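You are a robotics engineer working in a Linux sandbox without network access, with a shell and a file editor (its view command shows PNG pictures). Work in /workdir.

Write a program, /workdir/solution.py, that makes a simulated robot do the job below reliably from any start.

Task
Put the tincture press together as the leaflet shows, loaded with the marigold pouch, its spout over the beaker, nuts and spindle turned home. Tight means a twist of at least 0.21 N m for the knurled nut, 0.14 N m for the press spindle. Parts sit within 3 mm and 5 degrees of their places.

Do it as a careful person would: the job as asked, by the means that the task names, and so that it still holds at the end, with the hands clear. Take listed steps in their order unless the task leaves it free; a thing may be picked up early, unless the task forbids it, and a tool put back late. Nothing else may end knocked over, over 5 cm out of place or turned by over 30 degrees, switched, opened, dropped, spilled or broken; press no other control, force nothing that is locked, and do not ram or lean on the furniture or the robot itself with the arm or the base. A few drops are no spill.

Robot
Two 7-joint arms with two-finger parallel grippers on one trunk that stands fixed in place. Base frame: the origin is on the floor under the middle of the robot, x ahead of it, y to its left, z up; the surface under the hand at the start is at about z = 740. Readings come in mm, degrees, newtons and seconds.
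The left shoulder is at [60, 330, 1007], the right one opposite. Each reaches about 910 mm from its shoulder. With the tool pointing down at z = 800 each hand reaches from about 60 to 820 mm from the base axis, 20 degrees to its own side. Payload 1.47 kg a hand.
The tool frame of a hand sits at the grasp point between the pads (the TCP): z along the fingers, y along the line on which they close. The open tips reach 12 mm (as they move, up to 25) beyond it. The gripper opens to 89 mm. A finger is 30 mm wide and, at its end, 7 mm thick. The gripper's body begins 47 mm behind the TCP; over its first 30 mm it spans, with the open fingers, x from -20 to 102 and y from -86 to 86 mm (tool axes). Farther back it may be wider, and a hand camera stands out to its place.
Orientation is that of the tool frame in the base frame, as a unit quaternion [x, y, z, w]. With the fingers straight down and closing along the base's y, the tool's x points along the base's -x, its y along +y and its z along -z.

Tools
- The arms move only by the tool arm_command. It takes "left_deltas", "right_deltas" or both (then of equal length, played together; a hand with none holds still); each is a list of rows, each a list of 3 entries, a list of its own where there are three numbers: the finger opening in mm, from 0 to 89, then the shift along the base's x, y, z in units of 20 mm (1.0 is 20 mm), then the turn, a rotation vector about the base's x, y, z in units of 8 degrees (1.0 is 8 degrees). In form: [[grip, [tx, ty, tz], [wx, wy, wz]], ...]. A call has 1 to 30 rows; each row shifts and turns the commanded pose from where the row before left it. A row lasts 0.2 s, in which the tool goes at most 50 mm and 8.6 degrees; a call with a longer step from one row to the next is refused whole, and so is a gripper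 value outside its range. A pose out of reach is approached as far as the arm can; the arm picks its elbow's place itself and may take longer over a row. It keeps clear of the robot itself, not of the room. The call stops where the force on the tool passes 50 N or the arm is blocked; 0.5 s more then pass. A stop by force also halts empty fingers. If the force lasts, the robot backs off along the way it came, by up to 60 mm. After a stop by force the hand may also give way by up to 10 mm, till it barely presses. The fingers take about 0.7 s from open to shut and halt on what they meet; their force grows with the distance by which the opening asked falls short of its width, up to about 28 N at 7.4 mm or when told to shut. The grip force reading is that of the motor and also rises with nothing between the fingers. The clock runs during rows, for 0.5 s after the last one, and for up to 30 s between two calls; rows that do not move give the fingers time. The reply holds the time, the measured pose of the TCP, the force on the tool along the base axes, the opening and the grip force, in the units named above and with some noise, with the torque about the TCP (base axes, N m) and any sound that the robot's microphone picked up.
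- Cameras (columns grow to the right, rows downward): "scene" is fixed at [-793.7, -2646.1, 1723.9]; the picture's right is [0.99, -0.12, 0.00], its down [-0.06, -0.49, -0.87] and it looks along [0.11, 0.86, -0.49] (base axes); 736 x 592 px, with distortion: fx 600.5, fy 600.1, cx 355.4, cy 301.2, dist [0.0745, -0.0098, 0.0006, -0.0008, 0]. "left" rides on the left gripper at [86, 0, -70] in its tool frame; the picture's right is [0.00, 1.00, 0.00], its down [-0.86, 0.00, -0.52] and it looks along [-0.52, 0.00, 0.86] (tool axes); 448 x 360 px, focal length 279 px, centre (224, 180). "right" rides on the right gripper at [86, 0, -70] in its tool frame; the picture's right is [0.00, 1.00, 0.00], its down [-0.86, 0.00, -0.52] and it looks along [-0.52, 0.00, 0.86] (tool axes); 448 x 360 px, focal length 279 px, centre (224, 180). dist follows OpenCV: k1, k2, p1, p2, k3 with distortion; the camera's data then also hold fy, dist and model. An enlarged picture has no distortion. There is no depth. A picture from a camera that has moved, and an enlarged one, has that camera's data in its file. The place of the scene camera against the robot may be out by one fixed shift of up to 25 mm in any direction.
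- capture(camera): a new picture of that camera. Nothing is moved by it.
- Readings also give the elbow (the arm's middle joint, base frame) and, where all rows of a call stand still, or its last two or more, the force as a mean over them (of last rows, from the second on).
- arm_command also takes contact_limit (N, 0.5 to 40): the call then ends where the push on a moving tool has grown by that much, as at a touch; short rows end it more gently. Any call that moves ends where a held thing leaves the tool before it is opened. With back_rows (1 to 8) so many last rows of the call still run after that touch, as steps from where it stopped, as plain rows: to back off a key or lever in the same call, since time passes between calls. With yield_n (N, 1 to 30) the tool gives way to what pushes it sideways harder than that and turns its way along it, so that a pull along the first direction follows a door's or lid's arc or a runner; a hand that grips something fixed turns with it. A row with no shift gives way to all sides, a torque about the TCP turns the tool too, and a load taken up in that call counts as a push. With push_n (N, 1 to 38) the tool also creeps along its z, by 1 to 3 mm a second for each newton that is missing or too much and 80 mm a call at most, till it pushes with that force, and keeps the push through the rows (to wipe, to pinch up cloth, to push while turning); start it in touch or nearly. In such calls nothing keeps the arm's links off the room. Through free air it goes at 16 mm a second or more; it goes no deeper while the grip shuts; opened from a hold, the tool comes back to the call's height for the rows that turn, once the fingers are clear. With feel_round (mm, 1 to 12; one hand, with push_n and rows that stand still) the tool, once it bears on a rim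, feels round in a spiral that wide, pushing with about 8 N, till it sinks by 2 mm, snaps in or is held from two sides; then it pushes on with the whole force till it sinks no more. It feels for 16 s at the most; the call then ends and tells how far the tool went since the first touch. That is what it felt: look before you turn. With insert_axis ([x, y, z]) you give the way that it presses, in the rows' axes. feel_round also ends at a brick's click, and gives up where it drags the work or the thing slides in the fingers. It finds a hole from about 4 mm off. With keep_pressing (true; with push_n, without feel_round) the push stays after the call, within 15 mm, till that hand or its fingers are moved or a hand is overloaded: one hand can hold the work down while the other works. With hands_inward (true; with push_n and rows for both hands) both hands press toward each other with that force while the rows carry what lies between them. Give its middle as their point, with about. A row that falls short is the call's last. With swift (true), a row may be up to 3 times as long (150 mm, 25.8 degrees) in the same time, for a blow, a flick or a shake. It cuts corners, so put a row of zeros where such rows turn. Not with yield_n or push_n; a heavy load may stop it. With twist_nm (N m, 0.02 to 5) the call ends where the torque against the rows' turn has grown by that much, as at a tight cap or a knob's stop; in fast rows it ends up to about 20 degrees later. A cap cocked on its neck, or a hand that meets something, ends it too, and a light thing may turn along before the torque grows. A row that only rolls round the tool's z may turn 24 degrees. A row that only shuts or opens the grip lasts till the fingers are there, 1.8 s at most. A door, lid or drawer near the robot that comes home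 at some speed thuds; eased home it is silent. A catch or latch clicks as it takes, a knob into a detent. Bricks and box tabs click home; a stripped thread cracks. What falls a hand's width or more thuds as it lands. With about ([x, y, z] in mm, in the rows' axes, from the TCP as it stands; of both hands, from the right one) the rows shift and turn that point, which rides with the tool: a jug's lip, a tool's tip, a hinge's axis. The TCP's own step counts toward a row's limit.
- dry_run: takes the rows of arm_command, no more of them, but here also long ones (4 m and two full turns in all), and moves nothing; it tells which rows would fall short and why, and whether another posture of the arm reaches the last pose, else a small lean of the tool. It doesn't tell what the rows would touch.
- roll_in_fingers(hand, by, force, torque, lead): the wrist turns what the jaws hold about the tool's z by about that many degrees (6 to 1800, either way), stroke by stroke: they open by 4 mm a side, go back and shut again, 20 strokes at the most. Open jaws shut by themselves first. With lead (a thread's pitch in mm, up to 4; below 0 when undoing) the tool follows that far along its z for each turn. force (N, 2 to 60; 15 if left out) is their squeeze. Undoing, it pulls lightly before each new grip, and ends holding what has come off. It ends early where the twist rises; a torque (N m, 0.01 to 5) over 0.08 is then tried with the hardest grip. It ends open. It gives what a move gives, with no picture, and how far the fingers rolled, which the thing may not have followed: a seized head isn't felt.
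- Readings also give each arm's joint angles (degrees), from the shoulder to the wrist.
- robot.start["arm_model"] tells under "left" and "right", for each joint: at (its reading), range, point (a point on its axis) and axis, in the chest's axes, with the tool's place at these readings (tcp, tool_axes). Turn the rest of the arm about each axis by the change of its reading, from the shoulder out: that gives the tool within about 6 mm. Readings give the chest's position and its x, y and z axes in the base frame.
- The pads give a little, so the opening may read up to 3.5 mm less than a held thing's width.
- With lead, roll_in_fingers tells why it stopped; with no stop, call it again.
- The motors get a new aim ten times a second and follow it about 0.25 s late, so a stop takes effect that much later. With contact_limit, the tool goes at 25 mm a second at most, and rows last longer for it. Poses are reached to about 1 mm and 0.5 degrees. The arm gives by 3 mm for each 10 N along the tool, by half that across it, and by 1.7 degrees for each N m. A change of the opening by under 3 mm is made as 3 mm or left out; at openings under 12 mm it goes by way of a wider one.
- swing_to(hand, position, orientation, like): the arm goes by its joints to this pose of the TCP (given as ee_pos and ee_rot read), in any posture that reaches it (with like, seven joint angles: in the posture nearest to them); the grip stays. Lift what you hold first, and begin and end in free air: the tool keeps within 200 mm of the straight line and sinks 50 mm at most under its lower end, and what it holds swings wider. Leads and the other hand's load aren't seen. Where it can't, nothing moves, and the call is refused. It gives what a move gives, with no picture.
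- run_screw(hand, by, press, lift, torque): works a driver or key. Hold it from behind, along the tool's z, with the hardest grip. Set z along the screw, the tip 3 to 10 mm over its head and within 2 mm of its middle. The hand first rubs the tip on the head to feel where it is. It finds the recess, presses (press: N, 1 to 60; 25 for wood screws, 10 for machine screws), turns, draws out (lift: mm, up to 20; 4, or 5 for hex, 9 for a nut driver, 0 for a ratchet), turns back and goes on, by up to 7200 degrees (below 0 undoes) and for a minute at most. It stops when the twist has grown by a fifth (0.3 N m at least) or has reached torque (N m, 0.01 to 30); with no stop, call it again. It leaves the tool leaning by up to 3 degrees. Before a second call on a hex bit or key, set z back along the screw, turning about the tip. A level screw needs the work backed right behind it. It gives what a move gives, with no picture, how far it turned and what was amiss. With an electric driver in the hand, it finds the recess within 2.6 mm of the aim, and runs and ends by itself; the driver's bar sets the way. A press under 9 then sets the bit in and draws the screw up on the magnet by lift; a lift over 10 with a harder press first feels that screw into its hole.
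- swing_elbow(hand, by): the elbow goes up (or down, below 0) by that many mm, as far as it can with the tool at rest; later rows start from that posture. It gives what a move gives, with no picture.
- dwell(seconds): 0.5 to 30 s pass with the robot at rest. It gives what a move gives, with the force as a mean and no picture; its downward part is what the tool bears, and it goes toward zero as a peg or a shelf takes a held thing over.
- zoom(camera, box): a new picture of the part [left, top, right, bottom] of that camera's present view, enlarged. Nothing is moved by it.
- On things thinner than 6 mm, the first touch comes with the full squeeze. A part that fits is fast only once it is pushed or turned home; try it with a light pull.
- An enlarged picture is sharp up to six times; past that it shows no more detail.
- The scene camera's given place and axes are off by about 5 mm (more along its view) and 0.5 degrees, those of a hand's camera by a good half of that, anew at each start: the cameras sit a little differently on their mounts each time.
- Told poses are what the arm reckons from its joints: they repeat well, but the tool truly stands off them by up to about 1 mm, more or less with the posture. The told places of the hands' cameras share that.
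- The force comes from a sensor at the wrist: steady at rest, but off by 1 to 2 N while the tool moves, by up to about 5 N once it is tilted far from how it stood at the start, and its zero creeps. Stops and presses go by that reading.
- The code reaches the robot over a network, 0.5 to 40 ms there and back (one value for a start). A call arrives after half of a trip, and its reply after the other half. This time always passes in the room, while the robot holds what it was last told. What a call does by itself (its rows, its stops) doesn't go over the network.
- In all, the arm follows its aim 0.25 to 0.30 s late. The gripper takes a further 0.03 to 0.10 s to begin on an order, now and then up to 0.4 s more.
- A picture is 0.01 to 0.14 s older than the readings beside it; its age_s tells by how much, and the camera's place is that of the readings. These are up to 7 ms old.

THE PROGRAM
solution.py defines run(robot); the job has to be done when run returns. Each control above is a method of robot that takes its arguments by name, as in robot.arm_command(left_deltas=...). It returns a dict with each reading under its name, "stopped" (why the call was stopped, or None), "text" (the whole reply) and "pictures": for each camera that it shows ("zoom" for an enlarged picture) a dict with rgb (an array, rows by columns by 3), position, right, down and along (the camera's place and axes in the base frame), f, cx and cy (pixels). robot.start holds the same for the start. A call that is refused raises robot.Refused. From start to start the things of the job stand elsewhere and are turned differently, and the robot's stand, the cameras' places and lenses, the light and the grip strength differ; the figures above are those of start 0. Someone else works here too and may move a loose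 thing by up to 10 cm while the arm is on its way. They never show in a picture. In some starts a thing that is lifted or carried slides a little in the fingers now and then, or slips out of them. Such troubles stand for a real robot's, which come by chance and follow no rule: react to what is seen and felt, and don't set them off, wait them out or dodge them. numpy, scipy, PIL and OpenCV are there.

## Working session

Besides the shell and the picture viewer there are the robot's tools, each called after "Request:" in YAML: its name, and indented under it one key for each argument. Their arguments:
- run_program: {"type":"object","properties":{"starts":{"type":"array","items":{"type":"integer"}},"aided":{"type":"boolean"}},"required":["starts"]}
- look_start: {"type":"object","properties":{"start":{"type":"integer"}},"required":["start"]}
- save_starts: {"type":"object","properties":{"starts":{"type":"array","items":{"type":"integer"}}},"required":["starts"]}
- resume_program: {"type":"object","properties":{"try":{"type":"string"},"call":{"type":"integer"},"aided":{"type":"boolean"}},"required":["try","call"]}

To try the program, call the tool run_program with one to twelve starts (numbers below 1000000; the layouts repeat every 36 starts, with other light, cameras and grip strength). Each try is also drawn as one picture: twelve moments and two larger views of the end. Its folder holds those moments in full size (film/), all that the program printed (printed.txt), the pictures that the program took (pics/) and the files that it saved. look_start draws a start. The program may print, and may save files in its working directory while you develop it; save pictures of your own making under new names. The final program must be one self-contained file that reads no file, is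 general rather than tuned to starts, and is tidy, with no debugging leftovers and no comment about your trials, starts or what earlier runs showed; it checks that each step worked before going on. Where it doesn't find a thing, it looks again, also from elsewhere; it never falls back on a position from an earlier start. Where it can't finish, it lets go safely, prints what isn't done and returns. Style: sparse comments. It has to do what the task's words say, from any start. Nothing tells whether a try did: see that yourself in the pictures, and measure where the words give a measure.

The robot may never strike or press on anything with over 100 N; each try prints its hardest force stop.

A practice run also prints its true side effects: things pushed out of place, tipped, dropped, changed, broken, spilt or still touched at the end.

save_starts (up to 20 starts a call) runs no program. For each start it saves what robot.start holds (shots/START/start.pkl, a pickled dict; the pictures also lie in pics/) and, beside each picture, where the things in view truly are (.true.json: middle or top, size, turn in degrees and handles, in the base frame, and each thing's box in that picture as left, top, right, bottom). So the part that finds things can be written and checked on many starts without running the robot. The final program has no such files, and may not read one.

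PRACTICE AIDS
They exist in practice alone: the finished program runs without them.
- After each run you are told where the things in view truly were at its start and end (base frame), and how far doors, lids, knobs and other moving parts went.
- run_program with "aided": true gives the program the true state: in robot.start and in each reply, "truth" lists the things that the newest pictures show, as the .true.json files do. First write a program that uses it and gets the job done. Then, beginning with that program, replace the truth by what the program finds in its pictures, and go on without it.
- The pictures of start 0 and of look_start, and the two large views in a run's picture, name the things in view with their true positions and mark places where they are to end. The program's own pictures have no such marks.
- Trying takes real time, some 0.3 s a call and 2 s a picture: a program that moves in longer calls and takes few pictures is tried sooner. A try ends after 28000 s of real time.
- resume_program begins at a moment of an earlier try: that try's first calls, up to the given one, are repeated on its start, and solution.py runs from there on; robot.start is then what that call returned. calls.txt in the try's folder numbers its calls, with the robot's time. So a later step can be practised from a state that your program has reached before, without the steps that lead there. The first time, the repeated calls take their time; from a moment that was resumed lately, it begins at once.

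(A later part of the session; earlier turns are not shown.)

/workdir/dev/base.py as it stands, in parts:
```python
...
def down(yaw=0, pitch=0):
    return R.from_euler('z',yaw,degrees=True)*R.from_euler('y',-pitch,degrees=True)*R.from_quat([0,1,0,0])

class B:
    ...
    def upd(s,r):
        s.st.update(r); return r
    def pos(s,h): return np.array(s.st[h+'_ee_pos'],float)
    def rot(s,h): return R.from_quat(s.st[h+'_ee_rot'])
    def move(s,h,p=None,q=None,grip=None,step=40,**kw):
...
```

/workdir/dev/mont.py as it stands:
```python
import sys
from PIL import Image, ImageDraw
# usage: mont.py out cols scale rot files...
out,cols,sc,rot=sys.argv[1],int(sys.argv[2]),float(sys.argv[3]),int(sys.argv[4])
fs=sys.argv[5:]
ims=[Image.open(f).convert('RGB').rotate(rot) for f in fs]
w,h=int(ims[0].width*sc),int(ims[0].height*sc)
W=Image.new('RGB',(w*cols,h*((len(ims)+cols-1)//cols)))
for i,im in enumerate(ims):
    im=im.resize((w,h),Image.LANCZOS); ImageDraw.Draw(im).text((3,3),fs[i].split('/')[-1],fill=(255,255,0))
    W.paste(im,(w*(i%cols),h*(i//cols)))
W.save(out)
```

View /tmp/m.png

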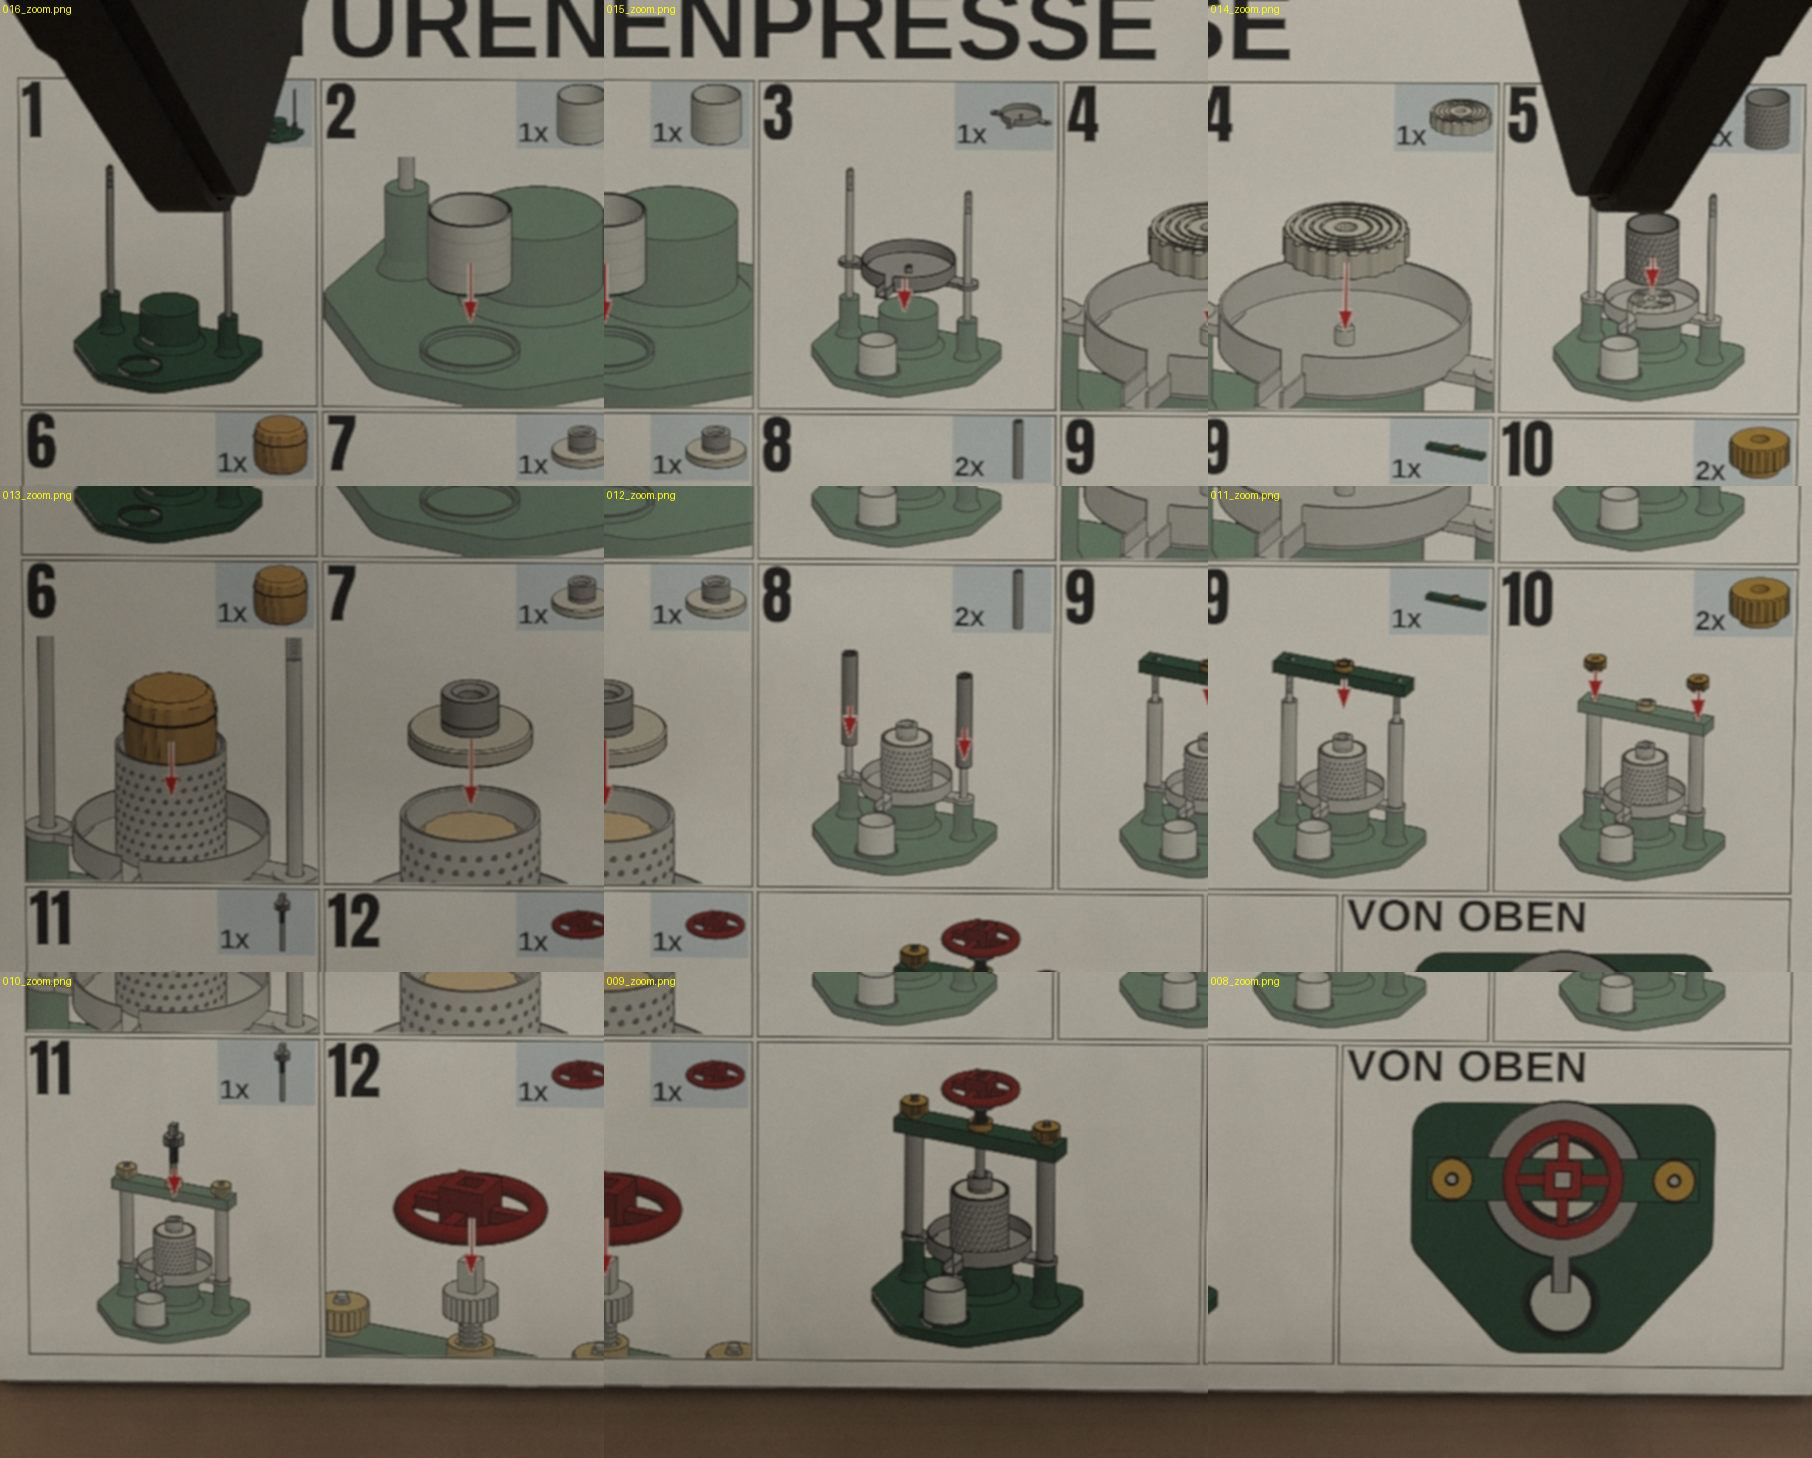

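```bash
cd /workdir && cat > dev/lay.py <<'EOF'
import json,pickle,numpy as np
def layout(s):
    out=[]
    for c in ('scene','left','right'):
        for x in json.load(open(f'/workdir/shots/{s}/pics/000_{c}.true.json'))['things']:
            if not any(o['name']==x['name'] and o['centre']==x['centre'] for o in out): out.append(x)
    return out
if __name__=='__main__':
    import collections
    A=collections.defaultdict(list)
    for s in range(36):
        L=layout(s)
        sp=[x for x in L if x['name']=='press spindle'][0]['centre']
        ax=np.array([sp[0]-38,sp[1]+300])
        line=f'{s:2d} ax {ax} '
        for x in L:
            A[x['name']].append(list(x['centre'][:2])+list(np.array(x['centre'][:2])-ax)+[np.hypot(x['centre'][0]-60,x['centre'][1]-330),np.hypot(x['centre'][0]-60,x['centre'][1]+330),x['yaw']])
            if x['name'] not in('spacer tube','press spindle'): line+=f"{x['name'].split()[-1][:4] if 'plate' not in x['name'] else x['name'][:5]}({x['centre'][0]:.0f},{x['centre'][1]:.0f}) "
            if x['name']=='leaflet': line+=str(x['yaw'])+str(x['size'])
        print(line)
    for k,v in A.items():
        v=np.array(v); print(k,len(v),v.min(0).round(),v.max(0).round(), np.minimum(v[:,4],v[:,5]).max().round())
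EOF
python3 dev/lay.py
```

```text
 0 ax [550. -80.] beak(364,-181) pan(467,150) drain(678,-17) bask(716,262) pouc(698,383) press(621,145) cros(448,-281) hand(456,-390) nut(368,-119) nut(713,-344) base(526,-80) 
 1 ax [550. -30.] beak(348,-122) pan(431,224) drain(575,252) bask(714,319) pouc(531,372) press(625,135) cros(652,-461) hand(469,-267) nut(633,-272) nut(404,-20) base(526,-30) 
 2 ax [700. -30.] beak(502,-93) pan(574,269) drain(843,-86) bask(522,42) pouc(769,346) press(779,201) cros(836,-251) hand(631,-268) nut(760,-401) nut(473,-231) 
 3 ax [650. -30.] beak(606,-188) pan(584,227) drain(713,330) bask(729,165) pouc(798,357) press(453,45) cros(779,-230) hand(829,-400) nut(549,-210) nut(429,-226) base(626,-30) 
 4 ax [500.  70.] beak(607,14) pan(372,417) drain(649,544) bask(381,225) pouc(537,264) press(326,-75) cros(374,-218) hand(640,-113) nut(305,92) nut(558,-62) base(476,70) 
 5 ax [600.  70.] beak(541,-113) pan(487,325) drain(731,176) bask(524,512) pouc(631,310) press(412,116) cros(558,-356) hand(515,-255) nut(682,-99) nut(443,-90) base(576,70) 
 6 ax [550. -30.] beak(369,-271) pan(392,190) drain(661,109) bask(756,264) pouc(590,192) press(327,33) cros(655,-320) hand(424,-400) nut(358,-155) nut(537,-214) base(526,-30) 
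 7 ax [700. -30.] beak(485,33) pan(560,304) drain(495,107) bask(718,136) pouc(757,328) press(813,211) cros(634,-267) hand(732,-472) nut(793,-114) nut(475,-176) 
 8 ax [650. 120.] beak(620,-76) pan(682,520) drain(667,274) bask(671,367) pouc(465,444) press(540,269) cros(746,-281) hand(504,-128) nut(480,17) nut(490,160) base(626,120) 
 9 ax [650.  70.] beak(515,-236) pan(508,398) drain(741,252) bask(676,475) pouc(646,231) press(492,197) cros(592,-227) hand(773,-159) nut(532,-372) nut(517,-168) base(626,70) 
10 ax [700.  20.] beak(674,-144) pan(607,313) drain(672,186) bask(717,464) pouc(824,184) press(500,46) cros(849,-253) hand(572,-239) nut(549,148) nut(467,-236) base(676,20) 
11 ax [650. -80.] beak(755,-285) pan(518,147) drain(486,18) bask(782,345) pouc(675,164) press(767,-127) cros(615,-392) hand(489,-352) nut(459,-226) nut(878,-250) base(626,-80) 
12 ax [500.  70.] beak(411,218) pan(361,404) drain(566,289) bask(621,112) pouc(527,411) press(342,-56) cros(444,-235) hand(317,-167) nut(432,-91) nut(598,-5) base(476,70) leaf(807,26) -88.0[420.0, 193.0, 265.0]
13 ax [600.  20.] beak(697,188) pan(394,268) drain(602,337) bask(594,215) pouc(540,448) press(403,-13) cros(512,-213) hand(405,-222) nut(610,-352) nut(691,-122) base(576,20) jar(941,-407) 
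14 ax [600. -30.] beak(575,-248) pan(464,257) drain(747,45) bask(586,404) pouc(681,273) press(395,-85) cros(757,-233) hand(451,-396) nut(492,-280) nut(571,-369) base(576,-30) 
15 ax [500.  70.] beak(333,7) pan(399,333) drain(623,117) bask(615,230) pouc(598,450) press(312,129) cros(619,-36) hand(657,-280) nut(475,-142) nut(388,-170) base(476,70) 
16 ax [650.  70.] beak(440,-84) pan(496,313) drain(673,245) bask(765,483) pouc(680,394) press(429,88) cros(647,-62) hand(482,-347) nut(486,-250) nut(500,-120) base(626,70) 
17 ax [600.  20.] beak(439,-204) pan(538,286) drain(712,-24) bask(345,233) pouc(729,103) press(423,51) cros(543,-227) hand(438,-390) nut(370,-85) nut(766,-248) base(576,20) 
18 ax [650.  20.] beak(551,233) pan(541,395) drain(764,260) bask(757,169) pouc(740,381) press(487,133) cros(697,-433) hand(461,-365) nut(818,-166) nut(445,-209) base(626,20) 
19 ax [550.  20.] beak(386,-52) pan(425,280) drain(594,228) bask(666,16) pouc(520,465) press(354,36) cros(458,-148) hand(469,-290) nut(669,-191) nut(411,-382) base(526,20) leaf(828,78) -89.0[420.0, 193.0, 265.0]
20 ax [550. -80.] beak(669,33) pan(421,143) drain(705,251) bask(616,124) pouc(498,284) press(676,-39) cros(422,-278) hand(457,-503) nut(346,-66) nut(688,-250) base(526,-80) leaf(863,-43) -90.0[420.0, 193.0, 265.0]
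21 ax [550.  70.] beak(697,-80) pan(390,359) drain(558,266) bask(669,134) pouc(636,361) press(351,-53) cros(734,-236) hand(510,-313) nut(471,224) nut(488,-139) base(526,70) 
22 ax [650. 120.] beak(578,-98) pan(520,454) drain(764,138) bask(550,281) pouc(732,300) press(442,-125) cros(763,-156) hand(591,-246) nut(501,160) nut(457,101) base(626,120) 
23 ax [700.  20.] beak(552,80) pan(557,309) drain(818,-88) bask(749,223) pouc(739,462) press(766,348) cros(649,-243) hand(480,-226) nut(517,-121) nut(507,-70) base(676,20) 
24 ax [450.  20.] beak(567,-111) pan(309,275) drain(267,101) bask(530,218) pouc(489,360) press(265,-35) cros(384,-309) hand(271,-283) nut(574,17) nut(301,-199) base(426,20) leaf(731,79) -84.0[420.0, 193.0, 265.0]
25 ax [700.  20.] beak(541,-57) pan(524,303) drain(717,265) bask(815,194) pouc(637,318) press(539,104) cros(621,-316) hand(770,-386) nut(528,-154) nut(519,-316) base(676,20) 
26 ax [550. -80.] beak(347,-225) pan(396,139) drain(727,172) bask(551,207) pouc(398,275) press(610,76) cros(482,-341) hand(343,-354) nut(336,-57) nut(483,-511) base(526,-80) leaf(804,-146) -82.0[420.0, 193.0, 265.0]
27 ax [600. -30.] beak(693,-261) pan(506,237) drain(742,38) bask(649,204) pouc(761,324) press(741,-85) cros(481,-358) hand(738,-355) nut(455,-4) nut(553,-182) base(576,-30) 
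28 ax [450.  20.] beak(574,32) pan(337,254) drain(481,218) bask(576,263) pouc(468,382) press(283,85) cros(326,-196) hand(570,-267) nut(264,-280) nut(278,-23) base(426,20) 
29 ax [600. 120.] beak(397,6) pan(488,350) drain(407,86) pouc(678,381) press(726,83) cros(466,-60) hand(544,-289) nut(532,-11) nut(765,-168) base(576,120) 
30 ax [650.  70.] beak(450,69) pan(563,349) drain(742,240) bask(748,338) pouc(835,386) press(462,-115) cros(737,-316) hand(518,-222) nut(477,8) nut(641,-95) base(626,70) 
31 ax [700. -80.] beak(515,-122) pan(600,133) drain(747,205) bask(758,71) pouc(530,335) press(479,12) cros(757,-497) hand(577,-507) nut(625,-306) nut(862,-293) base(676,-80) 
32 ax [600. 120.] beak(459,-46) pan(491,576) drain(407,263) bask(721,334) pouc(727,203) press(537,427) cros(550,-135) hand(420,-220) nut(526,-323) nut(672,-301) base(576,120) 
33 ax [600. 120.] beak(383,103) pan(519,420) drain(718,246) bask(722,382) pouc(700,525) press(398,249) cros(646,-12) hand(487,-112) nut(450,172) nut(453,85) base(576,120) 
34 ax [700. 120.] beak(545,211) pan(589,430) drain(714,303) bask(726,481) pouc(854,348) press(528,-12) cros(571,-201) hand(552,-338) nut(684,-257) nut(541,292) base(676,120) 
35 ax [650. -80.] beak(434,-73) pan(525,142) drain(662,155) bask(668,282) pouc(774,340) press(469,-156) cros(752,-212) hand(744,-488) nut(739,-338) nut(544,-296) base(626,-80) 
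small beaker 36 [ 333. -285. -217. -306.  368.  306. -170.] [755. 233. 147. 213. 928. 821. 170.] 696.0
juice pan 36 [ 309.  133. -206.  213.  255.  577. -176.] [ 682.  576.   32.  456.  650. 1053.  179.] 650.0
drain plate 36 [ 267.  -88. -205. -108.  309.  478. -165.] [ 843.  544.  177.  474.  887. 1054.  169.] 820.0
press basket 35 [ 345.   16. -255.   -4.  301.  593. -173.] [ 815.  512.  206.  444.  767. 1076.  176.] 767.0
marigold pouch 36 [ 398.  103. -185.   83.  342.  693. -175.] [ 854.  525.  185.  463.  794. 1068.  161.] 794.0
pressing plate 36 [ 265. -156. -223. -245.  322.  359. -172.] [813. 427. 141. 328. 842. 979. 156.] 762.0
spacer tube 72 [ 488. -310.   38. -230.  646.  445.  -90.] [ 738.  -55.   38. -175.  932.  732.  -90.] 732.0
crossbar 36 [ 326. -497. -134. -453.  563.  298. -176.] [ 849.  -12.  184. -106. 1082.  793.  180.] 793.0
handwheel 36 [ 271. -507. -220. -458.  560.  216. -164.] [ 829. -112.  179. -183. 1066.  772.  157.] 772.0
knurled nut 72 [ 264. -511. -233. -443.  342.  210. -175.] [ 878.  292.  228.  172. 1016.  822.  177.] 822.0
press spindle 36 [ 488. -380.   38. -300.  736.  431.  -90.] [ 738. -180.   38. -300.  982.  694.  -90.] 694.0
press base 34 [426. -80. -24.   0. 480. 506. -90.] [676. 120. -24.   0. 740. 763. -90.] 690.0
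leaflet 5 [ 731. -146.  254.  -66.  716.  766.  -90.] [863.  79. 313.  59. 885. 870. -82.] 853.0
yarrow jar 1 [ 941. -407.  341. -427. 1149.  884.  -82.] [ 941. -407.  341. -427. 1149.  884.  -82.] 884.0
```

```bash
cd /workdir && python3 - <<'EOF'
import pickle,numpy as np
for s in range(36):
    d=pickle.load(open(f'shots/{s}/start.pkl','rb'))
    m=d['arm_model']['left']; P=np.array(m['point'])
    ls=np.linalg.norm(np.diff(np.vstack([P,m['tcp']]),axis=0),axis=1).round(1)
    pl,pr=d['pictures']['left'],d['pictures']['right']
    print(s,ls,pl['f'],pr['f'],pl['cx'],pl['cy'],pl['rgb'].shape,pr['rgb'].shape,'dist' in pl,'dist' in pr,(pl['position']-d['left_ee_pos']).round(1),d['left_ee_pos'][2],d['right_ee_pos'][2],d['left_joint angles'][6],d['right_joint angles'][6], pl['rgb'][50:200].mean((0,1)).round(), pr['rgb'][50:200].mean((0,1)).round())
EOF
cat dev/base.py > solution.py; cat >> solution.py <<'EOF'
def run(robot):
    b=B(robot)
    def dry(h,p,q):
        d=np.array(p)-b.pos(h); w=(q*b.rot(h).inv()).as_rotvec(degrees=True)
        r=robot.dry_run(**{h+'_deltas':[[89,list(d/20),list(w/8)]]})
        return r['text']
    for z in (760,1000,1100):
        for rr in (600,640,660,680,700,720,740,800):
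            az=np.radians(-25)
            print(z,rr,dry('left',[60+rr*np.cos(az),330+rr*np.sin(az),z],down(20)))
    # gripper shape
    b.move('left',[400,150,1060],down(0,0))
    b.move('right',[400,-250,1150],down(90,0))
    b.move('right',[400,-200,1100],down(90,55))
    robot.capture(camera='right')
    robot.zoom(camera='scene',box=[490,40,630,152])
    b.move('left',None,down(90,0))
    robot.capture(camera='right')
    b.move('left',None,down(180,0))
    b.move('left',None,down(270,0))
    robot.capture(camera='right')
    print(b.st['text'])
EOF
```

```text
0 [  0.  293.   52.4 351.2   0.  123.2 149.8] 279.1 279.1 224.0 180.0 (360, 448, 3) (360, 448, 3) False False [-86.5   0.2  70.8] 1062.9 1015.0 -141.0 157.4 [108.  93.  72.] [107.  92.  71.]
1 [  0.  293.   52.5 351.2   0.  123.3 149.8] 279.1 279.1 224.0 180.0 (360, 448, 3) (360, 448, 3) False False [-86.3   0.   70.3] 1097.8 1057.6 -138.7 155.6 [150. 124.  92.] [162. 128.  93.]
2 [  0.  293.   52.4 351.2   0.  123.2 149.8] 279.1 279.1 224.0 180.0 (360, 448, 3) (360, 448, 3) False False [-85.8  -0.3  71.2] 1100.7 1047.3 -139.5 156.0 [97. 84. 66.] [121. 105.  79.]
3 [  0.  293.   52.4 351.2   0.  123.2 149.8] 279.1 279.1 224.0 180.0 (360, 448, 3) (360, 448, 3) False False [-86.1  -0.2  70.7] 1065.9 1068.3 -139.1 -139.4 [125. 103.  74.] [129. 101.  70.]
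4 [  0.  293.   52.5 351.2   0.  123.2 149.8] 279.1 279.1 224.0 180.0 (360, 448, 3) (360, 448, 3) False False [-86.7  -0.1  71.2] 1077.6 1046.1 -138.4 -139.2 [118. 105.  79.] [117. 104.  78.]
5 [  0.  293.   52.5 351.2   0.  123.2 149.8] 279.1 279.1 224.0 180.0 (360, 448, 3) (360, 448, 3) False False [-86.2   0.1  71. ] 1069.8 1054.5 -154.7 -138.6 [117. 100.  76.] [130. 110.  82.]
6 [  0.  293.   52.4 351.2   0.  123.2 149.8] 279.1 279.1 224.0 180.0 (360, 448, 3) (360, 448, 3) False False [-86.   -0.3  70.8] 1059.4 1100.9 -140.5 -148.1 [121. 104.  79.] [136. 125. 100.]
7 [  0.  293.   52.5 351.2   0.  123.2 149.8] 279.1 279.1 224.0 180.0 (360, 448, 3) (360, 448, 3) False False [-86.5  -0.4  70.8] 1100.8 1027.3 -139.3 156.1 [149. 121.  88.] [174. 144. 106.]
8 [  0.  293.   52.5 351.1   0.  123.3 149.8] 279.1 279.1 224.0 180.0 (360, 448, 3) (360, 448, 3) False False [-86.5  -0.2  71.2] 1087.5 1080.6 -143.8 -132.9 [156. 125.  92.] [129. 107.  75.]
9 [  0.  293.   52.5 351.1   0.  123.2 149.8] 279.1 279.1 224.0 180.0 (360, 448, 3) (360, 448, 3) False False [-86.1  -0.4  71.2] 1002.7 1034.8 -152.5 -137.9 [175. 151. 114.] [149. 125.  95.]
10 [  0.  293.   52.5 351.1   0.  123.3 149.8] 279.1 279.1 224.0 180.0 (360, 448, 3) (360, 448, 3) False False [-86.1  -0.2  70.9] 996.1 1046.6 -150.6 -138.6 [146. 120.  92.] [118. 105.  86.]
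11 [  0.  293.   52.5 351.1   0.  123.2 149.8] 279.1 279.1 224.0 180.0 (360, 448, 3) (360, 448, 3) False False [-86.3   0.   70.9] 1081.9 1043.9 -138.0 159.0 [117.  99.  75.] [137. 109.  81.]
12 [  0.  293.   52.5 351.2   0.  123.2 149.8] 279.1 279.1 224.0 180.0 (360, 448, 3) (360, 448, 3) False False [-86.1   0.1  71.1] 1008.8 1027.7 -151.8 -138.9 [111. 102.  71.] [128. 107.  74.]
13 [  0.  293.   52.5 351.2   0.  123.3 149.8] 279.1 279.1 224.0 180.0 (360, 448, 3) (360, 448, 3) False False [-86.4   0.   70.7] 1061.0 1028.7 -150.2 -151.5 [134. 121.  91.] [121. 101.  73.]
14 [  0.  293.   52.5 351.2   0.  123.3 149.8] 279.1 279.1 224.0 180.0 (360, 448, 3) (360, 448, 3) False False [-86.4  -0.4  70.9] 1077.9 1065.0 -141.0 -139.3 [141. 111.  82.] [151. 124.  91.]
15 [  0.  293.   52.5 351.2   0.  123.2 149.8] 279.1 279.1 224.0 180.0 (360, 448, 3) (360, 448, 3) False False [-84.7  -0.2  68.4] 1081.8 1068.4 -138.4 -139.1 [102.  93.  72.] [111.  94.  65.]
16 [  0.  293.   52.5 351.1   0.  123.3 149.8] 279.1 279.1 224.0 180.0 (360, 448, 3) (360, 448, 3) False False [-85.9  -0.7  71.2] 1008.5 1085.7 -154.7 -139.5 [150. 124.  93.] [149. 120.  88.]
17 [  0.  293.   52.5 351.1   0.  123.2 149.8] 279.1 279.1 224.0 180.0 (360, 448, 3) (360, 448, 3) False False [-85.9  -0.2  70.8] 1020.3 1095.0 -147.1 153.5 [114. 102.  80.] [115.  97.  74.]
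18 [  0.  293.   52.5 351.1   0.  123.2 149.8] 279.1 279.1 224.0 180.0 (360, 448, 3) (360, 448, 3) False False [-86.5  -0.2  70.9] 1051.9 1044.1 -151.2 -138.3 [121.  99.  82.] [127.  99.  74.]
19 [  0.  293.   52.4 351.1   0.  123.3 149.8] 279.1 279.1 224.0 180.0 (360, 448, 3) (360, 448, 3) False False [-86.5  -0.2  70.5] 1016.4 1054.7 -148.2 -136.1 [111. 107.  83.] [122. 106.  81.]
20 [  0.  293.   52.4 351.2   0.  123.2 149.8] 279.1 279.1 224.0 180.0 (360, 448, 3) (360, 448, 3) False False [-86.   -0.1  70.8] 1037.0 1029.1 -140.3 153.2 [107.  96.  75.] [127. 112.  91.]
21 [  0.  293.   52.5 351.2   0.  123.3 149.8] 279.1 279.1 224.0 180.0 (360, 448, 3) (360, 448, 3) False False [-86.2  -0.3  70.7] 1059.4 1084.2 -143.0 -139.5 [150. 127.  99.] [119. 100.  74.]
22 [  0.  293.   52.5 351.2   0.  123.1 149.8] 279.1 279.1 224.0 180.0 (360, 448, 3) (360, 448, 3) False False [-86.1   0.4  71.1] 1001.6 1020.8 -150.1 -149.0 [148. 122.  86.] [139. 106.  74.]
23 [  0.  293.1  52.6 351.1   0.  123.2 149.8] 279.1 279.1 224.0 180.0 (360, 448, 3) (360, 448, 3) False False [-86.1  -0.2  70.8] 1051.7 1045.9 -152.7 -138.4 [124. 101.  77.] [122.  97.  72.]
24 [  0.  293.   52.5 351.1   0.  123.2 149.8] 279.1 279.1 224.0 180.0 (360, 448, 3) (360, 448, 3) False False [-86.1  -0.1  70.9] 1051.8 1039.2 -141.4 -151.9 [108.  93.  65.] [111.  87.  60.]
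25 [  0.  293.   52.5 351.2   0.  123.2 149.8] 279.1 279.1 224.0 180.0 (360, 448, 3) (360, 448, 3) False False [-86.2   0.   70.7] 1057.9 1101.1 -141.7 -139.3 [133. 111.  84.] [145. 117.  87.]
26 [  0.  293.   52.4 351.1   0.  123.2 149.8] 279.1 279.1 224.0 180.0 (360, 448, 3) (360, 448, 3) False False [-86.2  -0.1  71. ] 1009.9 1069.9 -144.3 146.7 [109. 104.  86.] [127. 111.  91.]
27 [  0.  293.   52.5 351.2   0.  123.2 149.8] 279.1 279.1 224.0 180.0 (360, 448, 3) (360, 448, 3) False False [-85.8  -0.5  70.7] 1099.0 1062.1 -142.3 156.5 [129. 110.  86.] [105.  88.  67.]
28 [  0.  293.   52.6 351.2   0.  123.2 149.8] 279.1 279.1 224.0 180.0 (360, 448, 3) (360, 448, 3) False False [-86.4  -0.6  71. ] 1065.7 1100.3 -140.6 -139.4 [97. 89. 68.] [131. 115.  88.]
29 [  0.  293.   52.5 351.1   0.  123.2 149.8] 279.1 279.1 224.0 180.0 (360, 448, 3) (360, 448, 3) False False [-86.5  -0.1  70.9] 1013.5 1040.9 -149.1 137.5 [103.  91.  68.] [115. 104.  82.]
30 [  0.  293.   52.5 351.2   0.  123.3 149.8] 279.1 279.1 224.0 180.0 (360, 448, 3) (360, 448, 3) False False [-86.8  -0.3  70.3] 1047.3 1070.0 -151.1 -139.3 [115. 103.  84.] [123. 103.  82.]
31 [  0.  293.   52.5 351.2   0.  123.2 149.8] 279.1 279.1 224.0 180.0 (360, 448, 3) (360, 448, 3) False False [-86.5   0.1  70.7] 1023.3 1005.1 -139.6 162.7 [140. 124. 104.] [163. 132. 105.]
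32 [  0.  293.   52.5 351.1   0.  123.2 149.8] 279.1 279.1 224.0 180.0 (360, 448, 3) (360, 448, 3) False False [-86.2  -0.3  70.6] 1021.4 1056.3 -143.2 -132.4 [146. 121.  92.] [141. 114.  86.]
33 [  0.  293.   52.5 351.2   0.  123.3 149.8] 279.1 279.1 224.0 180.0 (360, 448, 3) (360, 448, 3) False False [-86.3   0.   70.5] 1095.0 1025.4 -146.8 -150.2 [120. 110.  86.] [98. 83. 63.]
34 [  0.  293.   52.5 351.2   0.  123.2 149.8] 279.1 279.1 224.0 180.0 (360, 448, 3) (360, 448, 3) False False [-86.5   0.   70.8] 1050.4 1060.2 -147.3 -148.9 [133. 113.  85.] [138. 119.  89.]
35 [  0.  293.   52.5 351.1   0.  123.3 149.8] 279.1 279.1 224.0 180.0 (360, 448, 3) (360, 448, 3) False False [-86.3  -0.5  70.7] 1092.7 1030.1 -139.5 155.8 [135. 109.  76.] [131. 107.  75.]
```

Request:
run_program:
  starts: [0]

```text
start 0: the program ran to its end; ended at 15 s after 34 calls; force stops 0; side effects: none; picture: runs/008_start0/film.png
truly, at the start (base frame, mm): small beaker middle [364.0, -181.0, 759.0], turned 38.0 degrees; juice pan middle [467.0, 150.0, 750.0], turned 100.0 degrees; drain plate middle [678.0, -17.0, 746.0], turned -45.0 degrees; press basket middle [716.0, 262.0, 771.0], turned 30.0 degrees; marigold pouch middle [698.0, 383.0, 761.0], turned 99.0 degrees; pressing plate middle [621.0, 145.0, 752.0], turned -169.0 degrees; spacer tube middle [588.0, -255.0, 804.0], turned -90.0 degrees; spacer tube middle [588.0, -310.0, 804.0], turned -90.0 degrees; crossbar middle [448.0, -281.0, 752.0], turned -161.0 degrees; handwheel middle [456.0, -390.0, 750.0], turned 27.0 degrees; knurled nut middle [368.0, -119.0, 748.0], turned 78.0 degrees; knurled nut middle [713.0, -344.0, 748.0], turned -61.0 degrees; press spindle middle [588.0, -380.0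, 802.0], turned -90.0 degrees; press base middle [526.0, -80.0, 846.0], turned -90.0 degrees
truly, at the end (base frame, mm): small beaker middle [364.0, -181.0, 759.0], turned 38.0 degrees; juice pan middle [467.0, 150.0, 750.0], turned 100.0 degrees; drain plate middle [678.0, -17.0, 746.0], turned -45.0 degrees; press basket middle [716.0, 262.0, 771.0], turned 30.0 degrees; marigold pouch middle [698.0, 383.0, 761.0], turned 99.0 degrees; pressing plate middle [621.0, 145.0, 752.0], turned -169.0 degrees; spacer tube middle [588.0, -255.0, 804.0], turned -90.0 degrees; spacer tube middle [588.0, -310.0, 804.0], turned -90.0 degrees; crossbar middle [448.0, -281.0, 752.0], turned -161.0 degrees; handwheel middle [456.0, -390.0, 750.0], turned 27.0 degrees; knurled nut middle [368.0, -119.0, 748.0], turned 78.0 degrees; knurled nut middle [713.0, -344.0, 748.0], turned -61.0 degrees; press spindle middle [588.0, -380.0, 802.0], turned -90.0 degrees; press base middle [526.0, -80.0, 846.0], turned -90.0 degrees
es about the base axes)
1000 800 left hand would fall short: row 1 (row 1: the arm is stretched; short by 137.0 mm and 6.0 degrees; no clear posture reaches the last pose from here)
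1100 600 every row is in reach
1100 640 left hand would fall short: row 1 (row 1: the arm is stretched; short by 10.0 mm and 1.0 degrees; no clear posture reaches the last pose from here; it does with the tool turned by [-6.0, -14.0, 0.0] degrees about the base axes)
1100 660 left hand would fall short: row 1 (row 1: the arm is stretched; short by 32.0 mm and 2.0 degrees; no clear posture reaches the last pose from here; it does with the tool turned by [-28.0, -10.0, 0.0] degrees about the base axes)
1100 680 left hand would fall short: row 1 (row 1: the arm is stretched; short by 52.0 mm and 3.0 degrees; no clear posture reaches the last pose from here; it does with the tool turned by [-28.0, -10.0, 0.0] degrees about the base axes)
1100 700 left hand would fall short: row 1 (row 1: the arm is stretched; short by 72.0 mm and 5.0 degrees; no clear posture reaches the last pose from here; it does with the tool turned by [-13.0, -27.0, 0.0] degrees about the base axes)
1100 720 left hand would fall short: row 1 (row 1: the arm is stretched; short by 91.0 mm and 6.0 degrees; no clear posture reaches the last pose from here; it does with the tool turned by [-13.0, -27.0, 0.0] degrees about the base axes)
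1100 740 left hand would fall short: row 1 (row 1: the arm is stretched; short by 111.0 mm and 7.0 degrees; no clear posture reaches the last pose from here)
1100 800 left hand would fall short: row 1 (row 1: the arm is stretched; short by 170.0 mm and 9.0 degrees; no clear posture reaches the last pose from here)
clock: 15.2
left_ee_pos: [399.7, 149.9, 1060.0]
left_ee_rot: [0.708, 0.707, 0.001, 0.0]
left_contact_force: [-0.8, 0.8, 0.5]
left_wrist_torque: [-0.1, -0.1, 0.0]
left_finger_gap: 88.8
left_grasp_force: 0.0
left_joint angles: [-10.1, -22.2, 31.4, 120.0, 11.4, 79.4, 107.2]
left_elbow: [-3.0, 290.9, 1295.3]
right_ee_pos: [400.2, -200.2, 1099.7]
right_ee_rot: [-0.627, 0.629, 0.327, 0.323]
right_contact_force: [-0.4, -0.2, 0.4]
right_wrist_torque: [-0.08, -0.01, -0.03]
right_finger_gap: 88.8
right_grasp_force: 0.0
right_joint angles: [-27.5, -25.1, 12.4, 131.7, 56.7, 94.2, 66.1]
right_elbow: [-4.0, -283.8, 1293.9]
left joints allow a turn about the tool's z of: [300.0, -120.0]
chest position: [-0.1, -0.0, 1007.1]
chest axes: [[1.0, 0.0, 0.0], [0.0, 1.0, 0.0], [0.0, 0.0, 1.0]]
```

```bash
cd /workdir && cut -c1-130 runs/008_start0/printed.txt | head -24; ls runs/008_start0/pics; python3 dev/mont.py /tmp/m.png 2 1.8 0 $(ls runs/008_start0/pics/0[1-9]*.png)
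```

```text
760 600 every row is in reach
760 640 every row is in reach
760 660 every row is in reach
760 680 every row is in reach
760 700 every row is in reach
760 720 every row is in reach
760 740 left hand would fall short: row 1 (row 1: the arm is stretched; short by 21.0 mm and 1.0 degrees; no clear posture reaches
760 800 left hand would fall short: row 1 (row 1: the arm is stretched; short by 101.0 mm and 4.0 degrees; no clear posture reache
1000 600 every row is in reach
1000 640 every row is in reach
1000 660 every row is in reach
1000 680 every row is in reach
1000 700 left hand would fall short: row 1 (row 1: the arm is stretched; short by 23.0 mm and 1.0 degrees; no clear posture reache
1000 720 left hand would fall short: row 1 (row 1: the arm is stretched; short by 48.0 mm and 3.0 degrees; no clear posture reache
1000 740 left hand would fall short: row 1 (row 1: the arm is stretched; short by 71.0 mm and 3.0 degrees; no clear posture reache
1000 800 left hand would fall short: row 1 (row 1: the arm is stretched; short by 137.0 mm and 6.0 degrees; no clear posture reach
1100 600 every row is in reach
1100 640 left hand would fall short: row 1 (row 1: the arm is stretched; short by 10.0 mm and 1.0 degrees; no clear posture reache
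1100 660 left hand would fall short: row 1 (row 1: the arm is stretched; short by 32.0 mm and 2.0 degrees; no clear posture reache
1100 680 left hand would fall short: row 1 (row 1: the arm is stretched; short by 52.0 mm and 3.0 degrees; no clear posture reache
1100 700 left hand would fall short: row 1 (row 1: the arm is stretched; short by 72.0 mm and 5.0 degrees; no clear posture reache
1100 720 left hand would fall short: row 1 (row 1: the arm is stretched; short by 91.0 mm and 6.0 degrees; no clear posture reache
1100 740 left hand would fall short: row 1 (row 1: the arm is stretched; short by 111.0 mm and 7.0 degrees; no clear posture reach
1100 800 left hand would fall short: row 1 (row 1: the arm is stretched; short by 170.0 mm and 9.0 degrees; no clear posture reach
000_left.json
000_left.png
000_right.json
000_right.png
000_scene.json
000_scene.png
029_right.json
029_right.png
030_zoom.json
030_zoom.png
032_right.json
032_right.png
036_right.json
036_right.png
```

View /tmp/m.png

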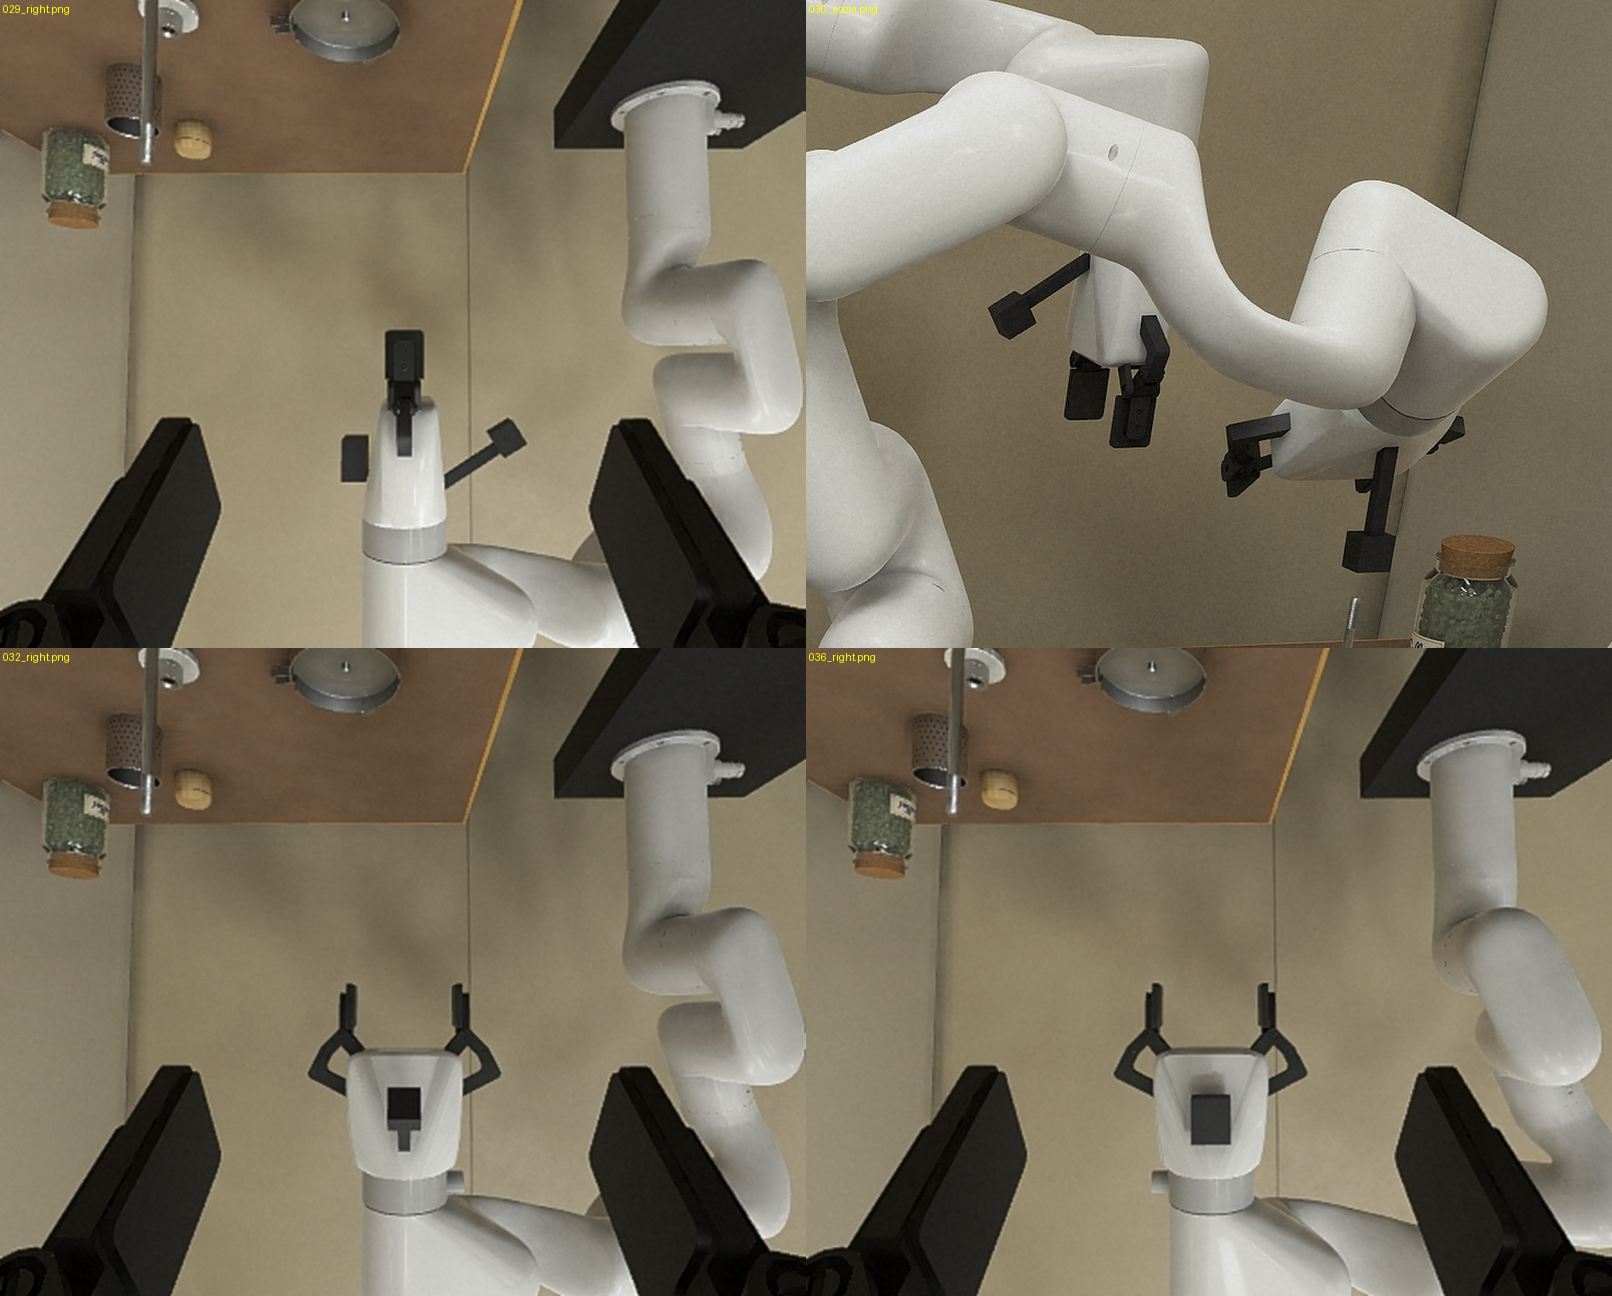

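```bash
cd /workdir && cat >> dev/base.py <<'EOF'

CAM_P=np.array([86,0,-70.]); CAM_A=np.array([-0.517,0,0.856]); CAM_D=np.array([-0.856,0,-0.517])
def view(b,h,P,q,dist,size,tag,via=1080,v=0.0,log=[]):
    P=np.array(P,float)
    a=CAM_A+v*CAM_D; a/=np.linalg.norm(a)
    p=P-q.apply(a)*dist-q.apply(CAM_P)
    if via:
        c=b.pos(h); b.move(h,[c[0],c[1],max(via,c[2])]) if c[2]<via-5 else None
        goto(b,h,[p[0],p[1],max(via,p[2])],q)
    b.move(h,p,q)
    shot(b,h,P,size,tag)
def goto(b,h,p,q):
    d=np.array(p)-b.pos(h)
    w=(q*b.rot(h).inv()).as_rotvec(degrees=True)
    if np.linalg.norm(w)>60:
        try:
            b.upd(b.r.swing_to(hand=h,position=list(map(float,p)),orientation=list(map(float,q.as_quat()))))
        except Exception as e: print('swing',e)
    b.move(h,p,q)
def shot(b,h,P,size,tag):
    q=b.rot(h); C=b.pos(h)+q.apply(CAM_P); d=q.inv().apply(np.array(P)-C)
    z=d@CAM_A; u=224+279.1*d[1]/z; v=180+279.1*(d@CAM_D)/z
    w=min(448,max(75,279.1*size/z)); hh=w*360/448
    l=np.clip(u-w/2,0,448-w); t=np.clip(v-hh/2,0,360-hh)
    r=b.r.zoom(camera=h,box=[int(l),int(t),int(l+w),int(t+hh)])
    pic=dict(r['pictures']['zoom']); pic['ee_pos']=b.pos(h); pic['ee_rot']=b.rot(h).as_quat(); pic['joints']=b.st[h+'_joint angles']; pic['hand']=h; pic['gap']=b.st[h+'_finger_gap']
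    pickle.dump(pic,open(f'{tag}.pkl','wb'))
    print(tag,b.pos(h),b.st[h+'_joint angles'])
EOF
cat dev/base.py > solution.py; cat >> solution.py <<'EOF'
def run(robot):
    b=B(robot)
    b.move('right',[300,-450,1100])
    L='left'
    view(b,L,[467,150,750],down(0,25),260,200,'pan_o',via=1000)
    view(b,L,[621,145,752],down(0,45),260,80,'pp_o',via=0)
    view(b,L,[716,262,771],down(0,45),260,100,'basket_o',via=0)
    view(b,L,[698,383,761],down(0,45),260,80,'pouch_o',via=0)
    view(b,L,[467,150,750],down(180,-31),260,200,'pan_t',via=1020)
    view(b,L,[621,145,752],down(180,-31),300,80,'pp_t',via=0)
    view(b,L,[716,262,771],down(180,-31),250,100,'basket_t',via=0)
    view(b,L,[698,383,761],down(180,-31),250,80,'pouch_t',via=0)
    view(b,L,[678,-17,746],down(180,-31),340,80,'drain_t',via=1000)
    view(b,L,[526,-80,780],down(180,-31),340,260,'base_t',via=0)
    b.move(L,[350,400,1080])
    Rr='right'
    view(b,Rr,[588,-380,802],down(0,50),260,160,'spindle_o',via=1000)
    view(b,Rr,[588,-280,802],down(0,50),260,160,'tubes_o',via=0)
    view(b,Rr,[456,-390,750],down(0,30),230,100,'wheel_o',via=0)
    view(b,Rr,[448,-281,752],down(0,25),230,100,'bar_o',via=0)
    view(b,Rr,[368,-119,748],down(30,40),230,50,'nut_o',via=0)
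    view(b,Rr,[364,-181,759],down(30,40),230,70,'beaker_o',via=0)
    view(b,Rr,[526,-80,790],down(0,45),300,240,'base_o',via=0)
    view(b,Rr,[550,-150,930],down(0,55),200,70,'rod_o',via=0)
    view(b,Rr,[456,-390,750],down(180,-31),230,100,'wheel_t',via=1020)
    view(b,Rr,[448,-281,752],down(180,-31),270,230,'bar_t',via=0)
    view(b,Rr,[588,-380,860],down(180,-31),200,50,'spindle_t',via=0)
    view(b,Rr,[588,-310,860],down(180,-31),200,50,'tube_t',via=0)
    view(b,Rr,[368,-119,748],down(180,-31),230,50,'nut_t',via=1000)
    view(b,Rr,[364,-181,759],down(180,-31),230,70,'beaker_t',via=0)
EOF
```

```text
(no output)
```

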